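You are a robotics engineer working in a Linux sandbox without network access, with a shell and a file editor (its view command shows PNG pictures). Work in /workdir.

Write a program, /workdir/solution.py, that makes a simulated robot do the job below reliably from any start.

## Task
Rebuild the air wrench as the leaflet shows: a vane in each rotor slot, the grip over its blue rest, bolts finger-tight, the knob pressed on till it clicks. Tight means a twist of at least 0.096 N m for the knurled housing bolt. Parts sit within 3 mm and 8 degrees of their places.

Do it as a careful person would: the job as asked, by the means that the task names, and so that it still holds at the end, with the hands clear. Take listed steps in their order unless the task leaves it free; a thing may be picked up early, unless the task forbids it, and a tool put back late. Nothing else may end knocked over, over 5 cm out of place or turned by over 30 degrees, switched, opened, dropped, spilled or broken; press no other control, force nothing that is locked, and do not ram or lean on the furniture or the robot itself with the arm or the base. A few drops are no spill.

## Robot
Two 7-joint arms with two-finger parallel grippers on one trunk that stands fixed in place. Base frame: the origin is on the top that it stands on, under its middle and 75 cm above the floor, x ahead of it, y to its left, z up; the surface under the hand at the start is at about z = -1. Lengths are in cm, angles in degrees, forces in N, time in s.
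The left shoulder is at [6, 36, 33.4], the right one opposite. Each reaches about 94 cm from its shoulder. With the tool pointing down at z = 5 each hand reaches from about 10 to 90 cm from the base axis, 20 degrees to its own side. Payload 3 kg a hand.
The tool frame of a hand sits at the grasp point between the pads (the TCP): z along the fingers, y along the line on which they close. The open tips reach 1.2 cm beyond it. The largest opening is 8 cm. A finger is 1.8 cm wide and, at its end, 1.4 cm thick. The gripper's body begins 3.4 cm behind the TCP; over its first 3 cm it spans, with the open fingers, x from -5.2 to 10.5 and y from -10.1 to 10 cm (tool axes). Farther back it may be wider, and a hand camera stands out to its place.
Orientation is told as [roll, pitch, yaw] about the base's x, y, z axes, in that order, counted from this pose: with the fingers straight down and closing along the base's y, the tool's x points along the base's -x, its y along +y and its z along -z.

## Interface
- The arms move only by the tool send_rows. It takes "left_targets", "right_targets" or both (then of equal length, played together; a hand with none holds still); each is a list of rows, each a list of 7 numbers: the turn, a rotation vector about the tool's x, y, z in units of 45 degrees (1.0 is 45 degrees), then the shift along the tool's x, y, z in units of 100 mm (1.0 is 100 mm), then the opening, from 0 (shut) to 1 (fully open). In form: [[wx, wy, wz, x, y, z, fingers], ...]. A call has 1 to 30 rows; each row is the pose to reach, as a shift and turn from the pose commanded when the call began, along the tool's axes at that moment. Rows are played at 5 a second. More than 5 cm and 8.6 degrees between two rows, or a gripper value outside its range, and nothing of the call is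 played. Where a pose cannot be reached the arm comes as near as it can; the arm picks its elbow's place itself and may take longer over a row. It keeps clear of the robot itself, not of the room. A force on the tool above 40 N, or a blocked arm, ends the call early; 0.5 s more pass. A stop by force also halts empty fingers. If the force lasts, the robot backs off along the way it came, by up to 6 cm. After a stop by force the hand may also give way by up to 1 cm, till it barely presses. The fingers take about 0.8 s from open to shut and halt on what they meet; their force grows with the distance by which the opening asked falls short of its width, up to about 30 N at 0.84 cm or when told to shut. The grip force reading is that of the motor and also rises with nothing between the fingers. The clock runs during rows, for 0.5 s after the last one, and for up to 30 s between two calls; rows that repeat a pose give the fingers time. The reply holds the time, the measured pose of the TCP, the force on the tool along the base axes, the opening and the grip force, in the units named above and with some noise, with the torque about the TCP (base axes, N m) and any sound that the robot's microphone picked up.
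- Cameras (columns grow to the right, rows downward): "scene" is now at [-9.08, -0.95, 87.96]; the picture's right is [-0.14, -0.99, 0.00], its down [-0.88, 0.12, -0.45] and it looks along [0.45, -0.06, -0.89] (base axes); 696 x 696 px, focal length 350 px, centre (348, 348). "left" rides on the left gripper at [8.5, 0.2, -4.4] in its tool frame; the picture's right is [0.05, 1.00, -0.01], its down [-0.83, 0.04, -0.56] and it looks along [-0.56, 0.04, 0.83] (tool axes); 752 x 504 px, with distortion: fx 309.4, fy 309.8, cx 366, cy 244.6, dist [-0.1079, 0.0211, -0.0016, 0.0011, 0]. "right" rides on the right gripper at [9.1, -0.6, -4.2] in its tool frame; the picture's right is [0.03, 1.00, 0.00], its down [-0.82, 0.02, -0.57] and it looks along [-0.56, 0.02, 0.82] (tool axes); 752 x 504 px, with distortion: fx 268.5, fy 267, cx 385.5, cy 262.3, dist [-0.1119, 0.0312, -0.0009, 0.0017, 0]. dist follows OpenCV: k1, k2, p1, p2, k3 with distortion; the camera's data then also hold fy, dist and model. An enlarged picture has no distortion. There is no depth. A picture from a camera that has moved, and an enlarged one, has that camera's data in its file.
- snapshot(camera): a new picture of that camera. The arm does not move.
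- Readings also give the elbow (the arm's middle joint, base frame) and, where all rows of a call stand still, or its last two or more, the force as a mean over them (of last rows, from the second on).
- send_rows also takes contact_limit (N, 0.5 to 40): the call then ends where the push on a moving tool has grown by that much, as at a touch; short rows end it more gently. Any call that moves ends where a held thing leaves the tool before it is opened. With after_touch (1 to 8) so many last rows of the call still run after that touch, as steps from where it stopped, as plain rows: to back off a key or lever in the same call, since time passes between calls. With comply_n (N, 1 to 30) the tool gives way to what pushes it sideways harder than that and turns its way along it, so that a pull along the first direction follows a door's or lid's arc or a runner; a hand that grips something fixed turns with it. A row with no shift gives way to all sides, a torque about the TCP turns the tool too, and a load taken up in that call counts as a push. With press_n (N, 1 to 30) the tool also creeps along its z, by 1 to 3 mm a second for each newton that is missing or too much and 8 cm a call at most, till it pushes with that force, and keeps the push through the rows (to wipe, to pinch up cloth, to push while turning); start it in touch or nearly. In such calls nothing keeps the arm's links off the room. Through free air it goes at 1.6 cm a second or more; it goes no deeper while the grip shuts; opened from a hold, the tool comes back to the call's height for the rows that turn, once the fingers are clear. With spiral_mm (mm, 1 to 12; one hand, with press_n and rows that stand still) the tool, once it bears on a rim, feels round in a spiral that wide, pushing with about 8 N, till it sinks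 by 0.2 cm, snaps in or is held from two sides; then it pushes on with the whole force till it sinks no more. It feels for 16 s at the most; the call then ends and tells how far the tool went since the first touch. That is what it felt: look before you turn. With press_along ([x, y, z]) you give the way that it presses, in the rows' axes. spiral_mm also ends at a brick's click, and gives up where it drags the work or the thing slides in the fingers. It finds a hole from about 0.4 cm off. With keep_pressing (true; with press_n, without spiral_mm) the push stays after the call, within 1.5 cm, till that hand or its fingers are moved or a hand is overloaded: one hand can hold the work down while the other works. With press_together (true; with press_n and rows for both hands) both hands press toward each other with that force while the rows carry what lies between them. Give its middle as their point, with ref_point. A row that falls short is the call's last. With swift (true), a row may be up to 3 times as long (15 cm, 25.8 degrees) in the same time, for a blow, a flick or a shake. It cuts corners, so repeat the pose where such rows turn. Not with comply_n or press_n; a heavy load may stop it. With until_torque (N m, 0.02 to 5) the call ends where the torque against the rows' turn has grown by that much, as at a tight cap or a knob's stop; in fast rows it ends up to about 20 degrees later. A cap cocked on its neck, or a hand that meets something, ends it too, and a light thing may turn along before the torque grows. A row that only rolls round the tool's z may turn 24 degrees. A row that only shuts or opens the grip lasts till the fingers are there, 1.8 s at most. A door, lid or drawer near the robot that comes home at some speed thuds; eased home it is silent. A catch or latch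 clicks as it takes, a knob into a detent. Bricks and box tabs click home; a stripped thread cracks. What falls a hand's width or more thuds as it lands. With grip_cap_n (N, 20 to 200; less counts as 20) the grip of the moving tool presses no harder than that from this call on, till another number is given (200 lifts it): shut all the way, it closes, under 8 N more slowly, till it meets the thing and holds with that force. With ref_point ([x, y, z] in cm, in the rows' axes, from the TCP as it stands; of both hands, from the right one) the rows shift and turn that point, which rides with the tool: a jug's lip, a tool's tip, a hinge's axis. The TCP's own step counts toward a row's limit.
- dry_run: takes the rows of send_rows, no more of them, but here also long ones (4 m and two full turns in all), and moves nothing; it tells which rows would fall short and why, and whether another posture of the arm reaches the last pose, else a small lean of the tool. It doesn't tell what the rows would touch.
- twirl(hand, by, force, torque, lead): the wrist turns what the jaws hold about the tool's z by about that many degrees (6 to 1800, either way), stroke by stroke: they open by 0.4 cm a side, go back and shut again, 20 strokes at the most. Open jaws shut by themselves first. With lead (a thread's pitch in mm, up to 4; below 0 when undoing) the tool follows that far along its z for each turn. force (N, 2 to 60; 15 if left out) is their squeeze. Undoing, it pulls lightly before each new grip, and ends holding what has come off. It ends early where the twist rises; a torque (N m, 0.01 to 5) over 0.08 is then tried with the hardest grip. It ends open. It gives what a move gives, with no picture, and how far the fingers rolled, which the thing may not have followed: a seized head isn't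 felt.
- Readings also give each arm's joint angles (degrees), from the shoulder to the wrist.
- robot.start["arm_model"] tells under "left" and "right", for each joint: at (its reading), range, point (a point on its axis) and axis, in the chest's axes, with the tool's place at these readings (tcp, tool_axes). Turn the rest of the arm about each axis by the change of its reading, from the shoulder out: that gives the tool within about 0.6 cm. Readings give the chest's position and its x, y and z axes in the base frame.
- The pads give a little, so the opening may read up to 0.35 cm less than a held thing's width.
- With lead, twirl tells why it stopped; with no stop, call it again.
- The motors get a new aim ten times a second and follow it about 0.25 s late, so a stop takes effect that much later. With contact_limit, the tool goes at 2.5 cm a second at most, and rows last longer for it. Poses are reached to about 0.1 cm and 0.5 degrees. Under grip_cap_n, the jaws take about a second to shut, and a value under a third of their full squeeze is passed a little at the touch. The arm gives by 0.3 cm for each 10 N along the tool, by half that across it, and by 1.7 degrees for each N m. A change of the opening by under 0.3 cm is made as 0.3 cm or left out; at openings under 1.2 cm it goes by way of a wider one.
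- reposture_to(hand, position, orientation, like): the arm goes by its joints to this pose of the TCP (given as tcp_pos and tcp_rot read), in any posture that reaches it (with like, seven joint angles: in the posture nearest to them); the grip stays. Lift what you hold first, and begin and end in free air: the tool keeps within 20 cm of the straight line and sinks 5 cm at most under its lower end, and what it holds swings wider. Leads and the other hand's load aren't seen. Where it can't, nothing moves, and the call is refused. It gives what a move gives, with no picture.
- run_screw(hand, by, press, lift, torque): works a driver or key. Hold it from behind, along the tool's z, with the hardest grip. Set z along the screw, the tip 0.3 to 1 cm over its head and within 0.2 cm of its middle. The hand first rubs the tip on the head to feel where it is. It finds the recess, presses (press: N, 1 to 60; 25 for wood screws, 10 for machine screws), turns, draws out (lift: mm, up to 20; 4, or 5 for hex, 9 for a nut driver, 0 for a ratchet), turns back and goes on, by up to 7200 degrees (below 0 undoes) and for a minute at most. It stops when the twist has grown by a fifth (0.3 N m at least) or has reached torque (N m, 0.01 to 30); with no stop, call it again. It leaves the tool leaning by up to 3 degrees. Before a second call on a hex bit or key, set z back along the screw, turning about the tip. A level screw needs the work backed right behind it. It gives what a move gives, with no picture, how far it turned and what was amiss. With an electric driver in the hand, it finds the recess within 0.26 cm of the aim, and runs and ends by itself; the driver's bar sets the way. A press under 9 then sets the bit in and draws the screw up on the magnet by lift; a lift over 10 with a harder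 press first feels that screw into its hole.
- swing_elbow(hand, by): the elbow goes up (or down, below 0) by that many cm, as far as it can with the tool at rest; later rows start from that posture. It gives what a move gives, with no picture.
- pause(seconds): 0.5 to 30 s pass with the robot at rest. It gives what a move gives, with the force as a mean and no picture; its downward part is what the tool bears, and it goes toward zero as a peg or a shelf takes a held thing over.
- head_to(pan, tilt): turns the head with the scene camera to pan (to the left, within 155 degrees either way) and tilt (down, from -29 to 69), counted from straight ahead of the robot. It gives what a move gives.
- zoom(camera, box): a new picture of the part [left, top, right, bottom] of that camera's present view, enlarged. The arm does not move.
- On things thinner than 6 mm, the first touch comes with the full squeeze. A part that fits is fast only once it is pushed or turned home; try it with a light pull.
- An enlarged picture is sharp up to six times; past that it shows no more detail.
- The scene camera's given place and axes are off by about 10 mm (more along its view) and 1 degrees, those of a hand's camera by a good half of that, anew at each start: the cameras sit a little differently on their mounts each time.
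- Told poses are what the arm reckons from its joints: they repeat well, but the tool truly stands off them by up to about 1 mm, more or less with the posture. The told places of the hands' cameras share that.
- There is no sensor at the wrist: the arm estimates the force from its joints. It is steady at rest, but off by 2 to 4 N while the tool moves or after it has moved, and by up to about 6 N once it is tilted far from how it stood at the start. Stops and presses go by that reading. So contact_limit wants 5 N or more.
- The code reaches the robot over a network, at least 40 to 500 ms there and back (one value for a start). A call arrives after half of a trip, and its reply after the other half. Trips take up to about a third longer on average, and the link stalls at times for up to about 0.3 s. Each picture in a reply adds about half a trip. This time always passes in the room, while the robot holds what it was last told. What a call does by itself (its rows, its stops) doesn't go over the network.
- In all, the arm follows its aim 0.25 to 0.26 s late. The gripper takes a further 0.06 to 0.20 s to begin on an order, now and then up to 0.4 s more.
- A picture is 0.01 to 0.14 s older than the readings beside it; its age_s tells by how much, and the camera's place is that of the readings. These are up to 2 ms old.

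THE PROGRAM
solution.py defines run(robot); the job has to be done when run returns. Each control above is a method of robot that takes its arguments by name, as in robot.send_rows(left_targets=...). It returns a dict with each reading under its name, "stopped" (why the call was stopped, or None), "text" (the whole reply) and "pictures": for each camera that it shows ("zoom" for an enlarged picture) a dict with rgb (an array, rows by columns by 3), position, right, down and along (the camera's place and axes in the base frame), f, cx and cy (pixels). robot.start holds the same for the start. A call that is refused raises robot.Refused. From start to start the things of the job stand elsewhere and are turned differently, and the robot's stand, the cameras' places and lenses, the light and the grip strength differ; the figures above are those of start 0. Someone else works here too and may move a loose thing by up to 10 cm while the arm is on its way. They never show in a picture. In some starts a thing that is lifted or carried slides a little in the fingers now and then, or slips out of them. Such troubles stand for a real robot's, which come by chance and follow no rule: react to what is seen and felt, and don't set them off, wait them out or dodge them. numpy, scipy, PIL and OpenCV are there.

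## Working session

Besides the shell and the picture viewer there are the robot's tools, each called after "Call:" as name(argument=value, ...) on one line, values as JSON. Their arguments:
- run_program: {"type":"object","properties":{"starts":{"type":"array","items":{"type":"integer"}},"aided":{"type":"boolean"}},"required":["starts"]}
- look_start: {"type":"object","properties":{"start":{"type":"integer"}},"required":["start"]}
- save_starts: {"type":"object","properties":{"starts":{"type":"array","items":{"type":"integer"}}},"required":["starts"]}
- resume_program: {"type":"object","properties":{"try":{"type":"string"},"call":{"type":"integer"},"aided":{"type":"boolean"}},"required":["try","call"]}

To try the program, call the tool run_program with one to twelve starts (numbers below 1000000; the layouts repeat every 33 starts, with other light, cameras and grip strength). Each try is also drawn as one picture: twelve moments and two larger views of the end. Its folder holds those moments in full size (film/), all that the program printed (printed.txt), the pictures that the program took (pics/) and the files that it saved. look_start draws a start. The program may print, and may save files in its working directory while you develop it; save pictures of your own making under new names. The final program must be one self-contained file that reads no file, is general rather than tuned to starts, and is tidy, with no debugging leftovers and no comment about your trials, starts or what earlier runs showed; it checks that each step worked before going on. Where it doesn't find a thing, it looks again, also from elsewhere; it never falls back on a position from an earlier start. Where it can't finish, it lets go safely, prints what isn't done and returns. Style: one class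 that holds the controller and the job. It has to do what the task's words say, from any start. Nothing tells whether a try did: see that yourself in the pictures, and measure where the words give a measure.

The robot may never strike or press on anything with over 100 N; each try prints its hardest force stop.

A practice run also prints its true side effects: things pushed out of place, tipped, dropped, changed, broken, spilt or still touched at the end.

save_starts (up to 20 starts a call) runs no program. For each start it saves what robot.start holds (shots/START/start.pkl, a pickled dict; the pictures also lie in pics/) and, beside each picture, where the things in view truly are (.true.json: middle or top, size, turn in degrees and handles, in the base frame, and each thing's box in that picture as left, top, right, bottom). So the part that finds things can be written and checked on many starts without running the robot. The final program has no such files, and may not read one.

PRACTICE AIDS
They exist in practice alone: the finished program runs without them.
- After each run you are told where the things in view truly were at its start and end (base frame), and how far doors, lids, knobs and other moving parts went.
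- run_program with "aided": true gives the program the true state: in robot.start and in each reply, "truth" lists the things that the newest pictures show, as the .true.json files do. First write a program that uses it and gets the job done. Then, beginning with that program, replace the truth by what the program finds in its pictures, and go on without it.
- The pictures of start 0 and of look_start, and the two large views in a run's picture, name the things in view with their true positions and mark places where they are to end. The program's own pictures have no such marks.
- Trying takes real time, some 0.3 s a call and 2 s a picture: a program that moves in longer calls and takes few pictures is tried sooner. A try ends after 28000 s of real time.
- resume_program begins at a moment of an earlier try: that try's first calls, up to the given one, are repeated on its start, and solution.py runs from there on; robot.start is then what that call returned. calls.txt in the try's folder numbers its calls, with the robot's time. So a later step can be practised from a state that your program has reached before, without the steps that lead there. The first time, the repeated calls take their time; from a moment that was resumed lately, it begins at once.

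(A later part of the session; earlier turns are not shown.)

```bash
cd /workdir; ls; wc -l src/*.py; ls runs | tail -20; df -h /workdir | tail -1
```

```text
__pycache__
dev
mont.py
pics
runs
shots
solution.py
src
src_032
src_034
src_037
src_038
src_048
src_049
src_052
src_054
start0
tab.py
   179 src/a_geometry.py
   298 src/b_parts.py
   500 src/c_vision.py
   441 src/d_robot.py
   741 src/e_job.py
  2159 total
052_start2
052_start22
052_start23
052_start3
052_start59
052_start7
053_start11
053_start15
053_start17
053_start20
053_start22
053_start7
054_start27
054_start28
054_start29
054_start30
054_start31
054_start32
054_start86
054_start88
/dev/vda        252G   14G   68G  17% /
```

```bash
cd /workdir; cat src/e_job.py
```

```text
    # ------------------------------------------------------------ planning

    def way_in(self, kind):
        """The poses through which the next part has to come down: from where it meets its first guide to its seat."""
        there = {part.kind.name: part.pose for part in self.placed}
        count = sum(part.kind is kind for part in self.placed)
        nose = self.nose.pose

        def over(T, point, height, yaw=0):
            return pose(*apply(T, point)[:2], nose[2, 3] + height, yaw_of(T) + yaw)

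        def keyed(axis, height, to_pin):
            """Turned so that its hole meets the pin, and drawn by that share from the axis toward it."""
            x, y, _ = apply(there['pin'], (0, 0, height + 1.1)) - axis
            return pose(*axis[:2], nose[2, 3] + height, np.degrees(np.arctan2(y, x))) @ pose(to_pin * (np.hypot(x, y) - PIN_AT[0]))

        if kind is FRONT:
            return [keyed(nose[:3, 3], height, to_pin) for height, to_pin in ((5.5, 1), (0.5, 0), (-0.3, 0))]
        if kind is ROTOR:
            past_pin = min(apply(inv(nose) @ there['pin'], (0, 0, 6.6))[0] - 2.5, 0)
            return [over(nose, (x, 0, 0), height, 30) for x, height in ((past_pin, 3.4), (0, 1.2), (0, -1.6))]
        if kind is CYLINDER:
            axis = apply(there['rotor'], (0, 0, 6.45)) + 0.05 * nose[:3, 0]
            return [keyed(axis, 5.5, 1), keyed(axis, 4.85, 0), raised(nose, 0.5)]
        if kind is REAR:
            axis = apply(there['rotor'], (0, 0, 7.5))
            return [keyed(axis, 6.45, 0), keyed(axis, 5.6, 0.5), keyed(axis, 4.9, 0.3)]
        if kind is VANE:
            slot = there['rotor'] @ pose(yaw=60 * count)
            out = (0.862 + 2.27 + apply(inv(slot) @ there['cylinder'], (-0.22, 0, 4.4))[0]) / 2
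            return [over(slot, (out, 0, 6.45), 4.9), over(slot, (out, 0, 4.3), 0.5)]
        if kind is HOUSING:
            return [pose(*there['rear plate'][:2, 3], nose[2, 3] + z, yaw_of(nose)) for z in (5.8, 4.5)] + [raised(nose, 0.8), nose]
        if kind is BOLT:
            return [over(T, (*BOLTS_AT[count], 0), z) for T, z in ((there['cover'], 7.2), (nose, 1), (nose, -0.3))]
        T, point, heights, yaw = {
            'pin': (nose, (*PIN_AT, 0), (-0.3, -1.1), 0),
            'bearing': (there.get('rear plate', nose), (0, 0, 0), (6.5, 5.7) if count else (-0.3, -1.1), 0),
            'cover': (there.get('housing'), (0, 0, 6.6), (6.7, 6.6), 0),
            'knob': (there.get('cover'), (0, 0, 2.6), (9.2, 8.2), 0)}[kind.name]
        return [over(T, point, height, yaw) for height in heights]

    def awkwardness(self, poses, relief, drop, *gaps):
        """What each pose of a hand costs, for each arm, and by how much it has to stay higher."""
        costs = np.array([np.maximum(strain(hand, poses), np.minimum(strain(hand, raised(poses, 14)), 12)) + self.trespass(hand, poses)
                          for hand in self.hands])
        costs[:, ~upright(poses)] = np.inf
        lifts = np.zeros(len(poses))
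        for k in np.array_split(np.flatnonzero(np.isfinite(costs).any(0)), 8):
            tight, near, wide = np.maximum(hand_shortfalls(relief, poses[k], *gaps), 0)
            lifts[k] = tight
            costs[:, k] += (np.where(tight > drop, np.inf, 3 * tight / (drop + 0.1))
                            + 2.5 * np.minimum(3 * (near - tight), 1) + 0.8 * np.minimum(3 * (wide - tight), 1))
        for hand, cost in zip(self.hands, costs):
            k = np.isfinite(cost)
            cost[k] += np.where(arm_shortfall(relief[0], hand, poses[k], 1) > 0, np.inf, 4 * (arm_shortfall(relief[0], hand, poses[k]) > 0))
        return costs, lifts

    def options(self, part, goal, relief, finely=False):
        """Ways to take a part from where it is to its seat or to a place on the bench, the easiest first."""
        kind, options, picks = part.kind, [], 0
        if norm(goal[:2, 3] - self.nose.pose[:2, 3]) < 5:
            drop, period = kind.drop, kind.period or 10
        else:
            drop, period = 0.2, kind.period if kind in (HOUSING, COVER, ROTOR, VANE) else 20
        spins = np.array([pose(yaw=a) for a in range(0, 360, period)])
        outward = goal[:2, 3] - self.nose.pose[:2, 3]
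        for g, G in holds(part, finely):
            pick_costs = self.awkwardness(part.pose @ G, relief, 0.3 * has_fallen(part), g.opening, g.width)[0] + g.cost
            if kind in (FRONT, REAR, CYLINDER):
                pick_costs += 0.6 * (1 + G[:, 0, 0])
            usable = np.isfinite(pick_costs).any(0)
            if not usable.any():
                continue
            G, pick_costs, picks = G[usable], pick_costs[:, usable], picks + usable.sum()
            puts, index = np.unique((goal @ spins @ G[:, None]).reshape(-1, 16).round(4) + 0, axis=0, return_inverse=True)
            puts, index = puts.reshape(-1, 4, 4), index.reshape(len(G), -1)
            put_costs, lifts = self.awkwardness(puts, relief, drop, g.opening)
            if 1 < norm(outward) < 4:
                put_costs += 0.4 * (1 + puts[:, :2, 0] @ unit(outward))
            costs = pick_costs[:, :, None] + put_costs[:, index]
            options += [Record(cost=costs[h, i, s], hand=self.hands[h], grip=g, hold=G[i], spin=spins[s], lie=part.pose,
                               pick=part.pose @ G[i], put=puts[index[i, s]], lift=lifts[index[i, s]])
                        for h, i, s in np.argwhere(np.isfinite(costs))]
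        if picks < 10 and len(options) < 10 * len(spins) and not finely:
            return self.options(part, goal, narrowly(relief), finely=True)
        return sorted(options, key=lambda option: option.cost)

    def approach(self, way, relief):
        return [*self.routes(way.hand, way.hand.aim, standoff(way.pick), relief)[0], way.pick]

    def plan(self, part, path, finely=False):
        """The easiest of those ways that the arm can truly follow."""
        relief = self.relief([part])
        options = [o for T in either_way_up(part)
                   for o in self.options(make_part(part.kind, T), path[-1], narrowly(relief) if finely else relief, finely)]
        if not options:
            return None
        options.sort(key=lambda o: o.cost + 2 * sum(o.hand is way.hand and alike(o.pick, way.pick) for way in self.tried_ways))
        entry = path[0][2, 3] - path[-1][2, 3]
        for _ in range(40):
            if not options:
                break
            way = options[0]
            hand, other = way.hand, self.other(way.hand)
            if other.post != 'parked':
                if self.trespass(hand, way.pick) > 0.2 or norm(way.pick[:2, 3] - other.shoulder[:2]) < 30:
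                    self.park(other)
                else:
                    self.watch(other)
            there, put = self.approach(way, relief), raised(way.put, way.lift)
            load = Record(part=part, pose=inv(way.hold), sag=sag(part, way.grip))
            way.onward = [*self.routes(hand, way.pick, raised(put, entry + 2), relief, load)[0], put, raised(put, -1)]
            end = 'pick' if not self.in_reach(hand, there) else 'put' if not self.in_reach(hand, there + way.onward) else None
            if end is None:
                part.pose = way.lie
                return way
            options = [o for o in options if o.hand is not hand or not alike(getattr(o, end), getattr(way, end), 0.2 if finely else 0.35)]
        return None if finely else self.plan(part, path, finely=True)

    # ------------------------------------------------------------ handling

    def hand_parts(self, hand):
        H, gap = self.measured(hand), self.reading[hand.name + '_finger_gap']
        return [make_part(PALM, H), *(make_part(FINGER, H @ pose(yaw=a) @ pose(y=gap / 2)) for a in (0, 180))]

    def neighbours(self, part):
        return [self.nose] + [p for p in self.placed + self.spare if p is not part and norm(middle(p) - middle(part)) < 16]

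    def look_closely(self, way, part):
        """Measures a part on the bench from two sides, and ends over it. Tells whether it is there."""
        hand, kind, over = way.hand, part.kind, standoff(way.pick)
        around, spot, relief, views = surroundings(part), apply(part.pose, way.grip.at), self.relief([part]), []
        bare = thinned(skin(part)[skin(part)[:, 2] > part.buried], 0.5)

        def shade(H):
            return hidden(relief[0], (H @ hand.bracket)[:3, 3], bare)

        posts = [self.viewpoint(hand, spot, yaw_of(over) + a, 54, distance) for distance in (15, 22) for a in range(-135, 181, 45)]
        posts.sort(key=lambda H: strain(hand, H) + H[2, 3] / 2 + 9 * alike(H, over) + abs(wrap(yaw_of(H) - yaw_of(over))) / 40 + 15 * shade(H))
        for _ in range(2 if has_fallen(part) or shade(over) > 0.3 else 1):
            if self.go_to_first(hand, posts):
                views.append(self.photo(hand, around))
                posts = [H for H in posts if 30 < abs(wrap(yaw_of(H) - yaw_of(hand.aim))) < 150]
        if not self.in_reach(hand, self.approach(way, relief) + way.onward):
            self.park(hand, unwind=True)
        if not self.travel(hand, over, gap=way.grip.opening + 0.6):
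            raise LookupError(f'the arm did not get to the {kind.name}')
        if len(views) < 2:
            views.append(self.photo(hand, around))
        poses = [part.pose @ pose(yaw=a) for a in (range(-24, 25, 8) if kind is VANE else (-8, 0, 8) if kind.period else (0,))]
        if has_fallen(part) and kind in (ROTOR, KNOB):
            poses += [T @ pose(z=kind.height, pitch=180) for T in poses]
        found = search(views, [patch(view, around) for view in views], kind, poses, 0.08, 4 + 4 * (kind is VANE), part.buried, 0.3,
                       lambda p: norm(middle(p) - middle(part)) < 1.6, self.neighbours(part))
        found = [p for p in found if p.score and p.support > 0.25 and p.supports.min() > 0.15]
        for seen in found[:1]:
            if kind in (FRONT, REAR) and seen.clarity < 0.65:
                seen.pose = seen.pose @ pose(yaw=yaw_of(inv(seen.pose) @ part.pose))
            part.pose, part.support = self.not_sunk(seen).pose, seen.support
        return bool(found)

    def still_there(self, hand, part):
        seen, view, hiders = Record(**vars(part)), self.photo(hand, surroundings(part)), self.hand_parts(hand) + self.neighbours(part)
        if len(seen_edges(part.kind.shape, part.pose, eye_of(view)[:3, 3], hiders)[0]) < 15 + len(part.kind.shape.edges) / 25:
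            return True
        fit([view], [seen], [loose(seen, (0.2, 0.2, 0), 0, pose(*middle(part)))], 0.3, hiders)
        return seen.support > 0.2 and norm(middle(seen) - middle(part)) < 0.3

    def lose(self, part, what):
        self.spare = [p for p in self.spare if p is not part]
        self.lost.append(part)
        raise LookupError(f'the {part.kind.name} {what}')

    def pick_up(self, part, path):
        """Takes a part in a way that can end on the path. Returns the way, or None if there is none."""
        for _ in range(3):
            way = self.plan(part, path)
            if way is None:
                return None
            hand, g = way.hand, way.grip
            self.tried_ways.append(way)
            if not self.look_closely(way, part):
                self.refuted.append(part)
                self.lose(part, 'is not where it was')
            grasp = part.pose @ way.hold
            change = inv(way.pick) @ grasp
            relief = self.relief([part])
            clash = hand_shortfalls(narrowly(relief), grasp, g.opening, g.width)[0]
            if norm(change[:3, 3]) < 0.8 and norm(turn_of(change)) < 8 and clash < 0.25 + 0.15 * has_fallen(part):
                break
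            self.tried_ways.pop()
        else:
            raise LookupError(f'the {part.kind.name} cannot be made out')
        roomy = hand_shortfalls(relief, grasp, g.opening + 0.6)[1] < max(clash, 0) + 0.05
        flat = has_fallen(part) and part.kind in THIN and clash > -0.2
        if not self.move(hand, raised(grasp, 2.5), gap=g.opening + 0.6 * roomy, pace=2) or not self.in_reach(hand, [grasp, *way.onward]):
            raise LookupError(f'the arm cannot carry the {part.kind.name} from this posture')
        if not self.still_there(hand, part):
            self.lose(part, 'has been moved')
        arrived = self.move(hand, raised(grasp, 0.3 * flat), pace=0.5, contact_limit=TOUCH)
        if not arrived and hand.aim[2, 3] > grasp[2, 3] + 0.15 + 0.2 * flat:
            raise LookupError(f'the fingers did not get round the {part.kind.name}')
        if flat:
            self.push(hand, raised(grasp, -0.25), 3, 0.1)
        if part.kind.height < 1 or part.kind is ROTOR:
            self.steady(hand, grasp, grasp[:3, 3])
        while has_fallen(part) and hand.gap > max(g.width, 1.55):
            self.move(hand, hand.aim, gap=hand.gap - 0.31)
        self.move(hand, hand.aim, gap=0)
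        hand.load = Record(part=part, pose=squared(inv(self.measured(hand)) @ part.pose, g), grip=g, sag=sag(part, g),
                           home=part.pose, taken=self.measured(hand))
        self.check_grip(hand)
        self.move(hand, raised(hand.aim, 1), raised(hand.aim, 4), pace=1)
        self.check_grip(hand)
        return way

    def holding(self, hand):
        gap, width = self.reading[hand.name + '_finger_gap'], hand.load.grip.width
        return max(0.1, width - 0.5) < gap < width + 0.3

    def check_grip(self, hand):
        if not self.holding(hand):
            part = hand.load.part
            self.let_go(hand)
            self.lose(part, 'is not in the fingers')

    def landmarks(self):
        """What can still be seen of the wrench."""
        names = [part.kind.name for part in self.placed]
        first = names.index('housing') if 'housing' in names else 0
        hidden = [VANE, PIN] if 'rear plate' in names else []
        return [self.nose] + [part for k, part in enumerate(self.placed)
                              if k >= first and part.kind not in hidden and (k or 'front plate' not in names)]

    def follow_pin(self):
        """Once the cylinder hides the pin, the pin is taken to run through its hole."""
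        there = {part.kind.name: part for part in self.placed}
        if 'cylinder' in there:
            foot = apply(self.nose.pose, (*PIN_AT, -1.1))
            along = unit(apply(there['cylinder'].pose, (*PIN_AT, 4.4)) - foot)
            there['pin'].pose = twist(foot, np.degrees(np.cross((0, 0, 1), along)))

    def look_at_work(self, hand, part):
        """Pictures of a part at the wrench from both hands, each trued on the wrench itself."""
        self.follow_pin()
        marks = self.landmarks()
        hiders = [*marks, part, *self.hand_parts(hand)]
        points = np.vstack([apply(p.pose, p.kind.shape.edges[::5, :3]) for p in (*marks, part)])
        views = [self.photo(h, points) for h in (hand, self.other(hand))]
        H = views[0].told.pose @ inv(hand.bracket)
        play = [loose(p, (0.02, 0.02, 0) if p.kind is not PIN else 0, (0.3, 0.3, 1) if p.kind in (*THIN, ROTOR) else (0, 0, 0.3))
< truncated lines 254-476 >
... inv(way.hand.load.pose))
                        self.tried_ways = []
                        return True
        return False

    def set_down(self, hand, *poses):
        """Lets go of a part at the first of the poses that the hand gets to."""
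        for H in poses:
            if self.travel(hand, raised(H, 3 + hand.load.sag)):
                self.push(hand, raised(H, -0.6), 8 if hand.load.sag else 4, 0.3)
                return self.let_go(hand)
        raise LookupError(f'the {hand.load.part.kind.name} could not be set down')

    def put_back(self, hand):
        """Sets a part down where it came from or, if it has slid so that the hand has no room there, on a free spot."""
        load = hand.load
        H = load.home @ inv(load.pose)
        poses = np.array([H] + [pose(*spot[:2], yaw=a) @ pose(*-load.home[:2, 3]) @ H
                                for spot in self.roomy_spots(load.part) for a in range(0, 360, 45)])
        costs = self.awkwardness(poses, self.relief([load.part]), 0.5, load.grip.opening)[0][int(hand is self.hands[1])]
        costs[0] -= 20
        as_taken = [load.taken] * int(abs(H - load.taken)[2].max() < 0.2)
        self.set_down(hand, *as_taken, *poses[np.argsort(costs)[:min(np.isfinite(costs).sum(), 6)]])

    def drags(self, part):
        """Strokes of a fingertip that bears on a part and draws it toward open ground: hand, gap, start and shift, the best first."""
        relief, points = narrowly(self.relief([part])), skin(part)
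        own = np.full(MAP_SIZE, -WALL, np.float32)
        stamp(own, points)
        own = cv2.morphologyEx(own, cv2.MORPH_CLOSE, np.ones((3, 3)))
        tall = np.maximum(relief[0] - self.bench - 1, 0).clip(0, 8)
        crowding = sum(cv2.GaussianBlur(grow(tall, reach / MAP_CELL), (0, 0), reach / MAP_CELL) for reach in (1, 3))
        targets = thinned(points * (1, 1, 0), 0.6 if part.kind in THIN else np.ptp(points, axis=0).max() / 6)
        turns = np.array([pose(yaw=yaw_of(self.nose.pose) + a, pitch=tilt) @ pose(x - np.clip(tilt / 20, -0.9, 0.9), 0, 1.2)
                          for a in range(0, 360, 15) for tilt in (0, -10, 10, -20, 20, 35, 50, 60) for x in ((0,) if tilt else (-0.5, 0.5))])
        found = []
        for gap, aside in ((0, -0.9), (0, 0.9), (4, -2.7), (4, 2.7), (8, -5), (8, 5)):
            starts = (np.array([pose(*target) for target in targets])[:, None] @ turns @ pose(y=aside)).reshape(-1, 4, 4)
            tips = np.repeat(targets, len(turns), 0)
            starts = raised(starts, shortfall(own, starts, finger_points(gap)[::3]))
            free = shortfall(relief[0], starts, np.vstack([finger_points(gap)[::7], PALM_POINTS[::5]])) < 0
            starts, tips = starts[free], tips[free]
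            costs = np.array([strain(hand, starts) for hand in self.hands]) + norm((tips - points.mean(0))[:, :2], axis=1)
            order = np.argsort(costs.min(0))[:np.isfinite(costs).any(0).sum()]
            order = order[np.unique(np.geomspace(1, len(order) + 1, 150, endpoint=False).astype(int) - 1)] if len(order) else order
            starts, tips = starts[order], tips[order]
            costs = self.awkwardness(starts, relief, 0, gap)[0] / 3 + norm((tips - points.mean(0))[:, :2], axis=1) / 2
            costs += [sum(alike(start, H, 0.15) for H in self.tried_starts) for start in starts]
            for heading in yaw_of(self.nose.pose) + np.arange(0, 360, 22.5):
                alive, along = np.flatnonzero(np.isfinite(costs).any(0)), np.array([*polar(1, heading), 0])
                uphill = np.clip(shortfall(own, pose(*0.45 * along) @ starts, finger_points(gap)[::3]) / 0.45, -0.6, 0.6)
                toppling = np.clip(0.6 * np.ptp(points[:, 2]) + tips @ along - (points @ along).max(), 0, 1) * (part.kind not in THIN)
                in_vain = sum(max(along @ way, 0) ** 2 for at, way in self.tried_drags if norm(at - middle(part)) < 1.2)
                for length in np.arange(0.7, 8, 0.7):
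                    shift = length * along
                    alive = alive[hand_shortfalls(relief[:2], pose(*shift) @ starts[alive], gap)[0] < 0]
                    if not len(alive):
                        break
                    blocked = sum(other.kind.shape.has(apply(inv(other.pose), points + shift + (0, 0, 0.2))).mean()
                                  for other in self.known() if other is not part)
                    total = ((costs - 3 * uphill + 10 * toppling)[:, alive] + 3 * in_vain + 12 * blocked
                             + crowding[map_cells(points + shift)].mean() - min(length, 3))
                    h, k = np.unravel_index(total.argmin(), total.shape)
                    found.append((total[h, k], self.hands[h], gap, starts[alive[k]], shift))
                    if blocked > 0.4:
                        break
        return [stroke[1:] for stroke in sorted(found, key=lambda stroke: stroke[0])]

    def drag_out(self, part):
        """Draws a part that cannot be gripped to where there is more room. It then has to be found anew."""
        views, tried = self.two_views([surroundings(part)], surroundings(part)) if part.kind not in THIN else [], []
        if views:
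            settle(views, part, 0.4, 0.05, self.neighbours(part))
        for hand, gap, start, shift in self.drags(part):
            if len(tried) > 40 or any(hand is h and alike(start, H, 0.15) for h, H in tried):
                continue
            tried.append((hand, start))
            self.tried_starts.append(start)
            self.park(self.other(hand))
            if self.travel(hand, raised(start, 3), gap) and self.in_reach(hand, [start, pose(*shift) @ start]):
                self.tried_drags.append((middle(part), unit(shift)))
                if self.move(hand, raised(start, 0.4), pace=0.5, contact_limit=TOUCH) or hand.aim[2, 3] < start[2, 3] + 1.2:
                    self.push(hand, raised(start, -0.5), 3, 0.1)
                    pressed = raised(hand.aim, -DRAG * GIVE)
                    self.move(hand, pressed)
                    self.move(hand, pose(*shift) @ pressed, pace=0.25, contact_limit=2 * TOUCH)
                    part.pose = pose(*shift) @ part.pose
                self.move(hand, raised(hand.aim, 1), raised(hand.aim, 6), pace=1)
                self.lose(part, 'has been drawn into the open')

    def make_room(self):
        """Moves away the parts that would be hard to get at once the wrench has grown."""
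        stack, wrench = make_part(CYLINDER, raised(self.nose.pose, 2.2)), make_part(HOUSING, raised(self.nose.pose, 1))
        left = sorted(self.spare, key=lambda p: norm(middle(p) - middle(stack)))
        gone = []
        for number, kind in list(enumerate(ORDER))[len(self.placed):]:
            for part in [p for p in left if p.kind is kind and all(p is not g for g in gone)][:1]:
                gone.append(part)
                if number > len(self.placed) and kind not in THIN and norm(middle(part) - middle(stack)) < 30:
                    relief = self.relief(gone, [wrench if kind in (COVER, KNOB) else stack])
                    if self.ease(part, relief) > 6:
                        self.set_aside(part)

    def fetch(self, kind):
        """Takes up a part of this kind, if need be after moving it or its neighbours."""
        self.look_for([kind], all_over=True)
        path = self.way_in(kind)
        for _ in range(4):
            parts = sorted((p for p in self.spare if p.kind is kind), key=lambda p: norm(middle(p) - path[0][:3, 3]))
            for part in parts[:1] if self.on_the_wrench(parts[0]) else parts:
                if has_fallen(part) and len(self.tried_ways) > 3:
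                    self.tried_ways = []
                    self.drag_out(part)
                way = self.pick_up(part, path)
                if way:
                    return way
            near = sorted((p for p in self.spare if p.buried < self.bench), key=lambda p: norm(middle(p) - middle(parts[0])))
            near = [p for p in near if norm(middle(p) - middle(parts[0])) < 20]
            helpful = [p for p in near if self.can_be_taken(parts[0], [p])] or near * self.can_be_taken(parts[0], near)
            if not any(self.set_aside(p) for p in helpful):
                self.drag_out(parts[0])
                if not any(self.set_aside(p) for p in near):
                    break
        self.refuted.append(parts[0])
        self.lose(parts[0], 'cannot be taken')

    # ------------------------------------------------------------ the job

    def drive_home(self, hand, part):
        """Presses a part at its seat as far as it needs it. Tells whether it sits."""
        kind = part.kind
        press_fit = kind in (PIN, KNOB) or not self.placed
        for force in (26, 32, 36) if press_fit else (0, 14, 24, 32):
            if force:
                self.press(hand, part, self.way_in(kind)[-1], force)
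            if self.measure_seated(hand, part, self.way_in(kind)[-1]) and (self.clicked or kind is not KNOB):
                self.spare = [p for p in self.spare if p is not part]
                self.placed.append(part)
                return True
        return False

    def second_look(self, part):
        """Looks again, from another side, at a part that was last known at its seat. Tells whether it sits."""
        seat = self.way_in(part.kind)[-1]
        hand = min(self.hands, key=lambda hand: norm(hand.shoulder - seat[:3, 3]))
        self.watch(self.other(hand))
        yaws = wrist_state(hand, seat)[2] + self.parking + np.array([0, -40, 40, -80])
        self.go_to_first(hand, [self.viewpoint(hand, apply(seat, (0, 0, part.kind.height)), yaw, 56, 17) for yaw in yaws])
        self.measure_seated(hand, part, seat)
        if part.kind in self.missing():
            self.spare.append(part)
        return lean_of(part.pose) < 12 and self.drive_home(hand, part)

    def install(self, kind):
        part, self.at_seat = self.at_seat, None
        if part and self.second_look(part):
            return
        if kind is HOUSING:
            self.square_up()
        if kind in (FRONT, ROTOR, CYLINDER) and not any(map(self.on_the_wrench, self.spare)):
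            self.right_pin()
        self.balked = False
        way = self.fetch(kind)
        hand, part, self.clicked = way.hand, way.hand.load.part, False
        self.insert(way)
        if not self.drive_home(hand, part):
            raise LookupError(f'the {kind.name} does not sit right')
        self.at_seat = None

    def reach_round(self, hand, H):
        if not self.travel(hand, raised(H, 3), gap=2.4) or not self.move(hand, H, pace=0.5, contact_limit=TOUCH):
            raise LookupError('the fingers did not get to the bolt')
        self.steady(hand, H, H[:3, 3])

    def run_down(self, hand, H):
        """Twirls a bolt until it turns hard. Tells whether nothing else got in the way."""
        for _ in range(7):
            self.reach_round(hand, H)
            self.reading = self.robot.twirl(hand=hand.name, by=600, force=15, lead=BOLT_LEAD)
            hand.aim, hand.gap = self.measured(hand), 2.4
            if self.reading['stopped']:
                return 'too hard' in self.reading['stopped']
        return True

    def snug(self, hand, H):
        """Turns a bolt on with the hardest grip. Tells whether it has twice borne the twist."""
        self.reach_round(hand, H)
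        stops = 0
        for torque in np.linspace(*BOLT_TWISTS, 8):
            self.move(hand, H @ pose(yaw=25))
            self.move(hand, hand.aim, gap=0)
            self.send(hand, [H @ pose(yaw=a) for a in range(23, -26, -2)], until_torque=float(torque))
            stops += 'torque' in (self.reading['stopped'] or '')
            self.move(hand, hand.aim, gap=2.4)
            if stops == 2:
                return True
        return False

    def tighten(self, bolt):
        """Runs a bolt down, with the fingers above the cover's hub, and then makes it tight with a deep grip."""
        head, cover_top = apply(bolt.pose, (0, 0, 8.9)), self.nose.pose[2, 3] + 7.2
        x, y, _ = head - self.nose.pose[:3, 3]
        pinches = [(hand, pose(*head[:2], cover_top + 1.45, np.degrees(np.arctan2(y, x)) + a)) for hand in self.hands for a in (0, 180)]
        hand, deep = min(pinches, key=lambda pinch: 4 * strain(*pinch) + (pinch[0].post is not None)
                         + 2 * sum(way.hand is pinch[0] and alike(way.pick, pinch[1]) for way in self.tried_ways))
        self.tried_ways.append(Record(hand=hand, pick=deep))
        self.watch(self.other(hand))
        tight = self.run_down(hand, raised(deep, 1)) and self.snug(hand, deep)
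        self.move(hand, raised(hand.aim, 3), raised(deep, 6), pace=1.5)
        if not self.measure_seated(hand, bolt, pose(*head[:2], cover_top - 8)) or not tight:
            raise LookupError('a bolt is not tight')
        self.tight.append(bolt)

    def withdraw(self):
        """Empties the hands, lifts them clear and parks them in an easy posture."""
        for hand in self.hands:
            hand.aim = self.measured(hand)
            if hand.load:
                self.park(self.other(hand))
                self.put_back(hand)
            elif hand.post is None:
                self.move(hand, raised(hand.aim, 5), pace=1)
        for hand in sorted(self.hands, key=lambda hand: hand.post is None):
            self.park(hand, unwind=True)

    def persist(self, step, *arguments):
        """Tries a step again and again, each time from a fresh posture and in another way."""
        self.tried_ways, troubles = [], []
        for self.parking in PARKING:
            try:
                if troubles:
                    self.withdraw()
                if troubles and self.holders:
                    self.take_stock(self.overview())
                return step(*arguments)
            except (LookupError, ValueError, cv2.error, self.robot.Refused) as trouble:
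                troubles.append(trouble)
        raise RuntimeError(troubles[-1])

    def work(self):
        if self.nose is None:
            self.persist(self.get_to_know_the_bench)
        for kind in ORDER[len(self.placed):]:
            if not self.placed or kind is HOUSING:
                self.persist(self.make_room)
            for bolt in self.placed[-3:] if kind is KNOB else []:
                self.persist(self.tighten, bolt)
            self.persist(self.install, kind)
        for hand in self.hands:
            self.park(hand)

    def give_up(self, trouble):
        steps = [f'fit the {kind.name}' for kind in ORDER[len(self.placed):]] + ['tighten a bolt'] * (3 - len(self.tight))
        print(f'Stopped: {trouble}. Not done: {", ".join(steps) or "park the arms"}.')
        try:
            self.persist(self.withdraw)
        except RuntimeError as second_trouble:
            print(f'The arms are not parked: {second_trouble}.')


def run(robot):
    mechanic = Mechanic(robot)
    try:
        mechanic.work()
    except RuntimeError as trouble:
        mechanic.give_up(trouble)
```

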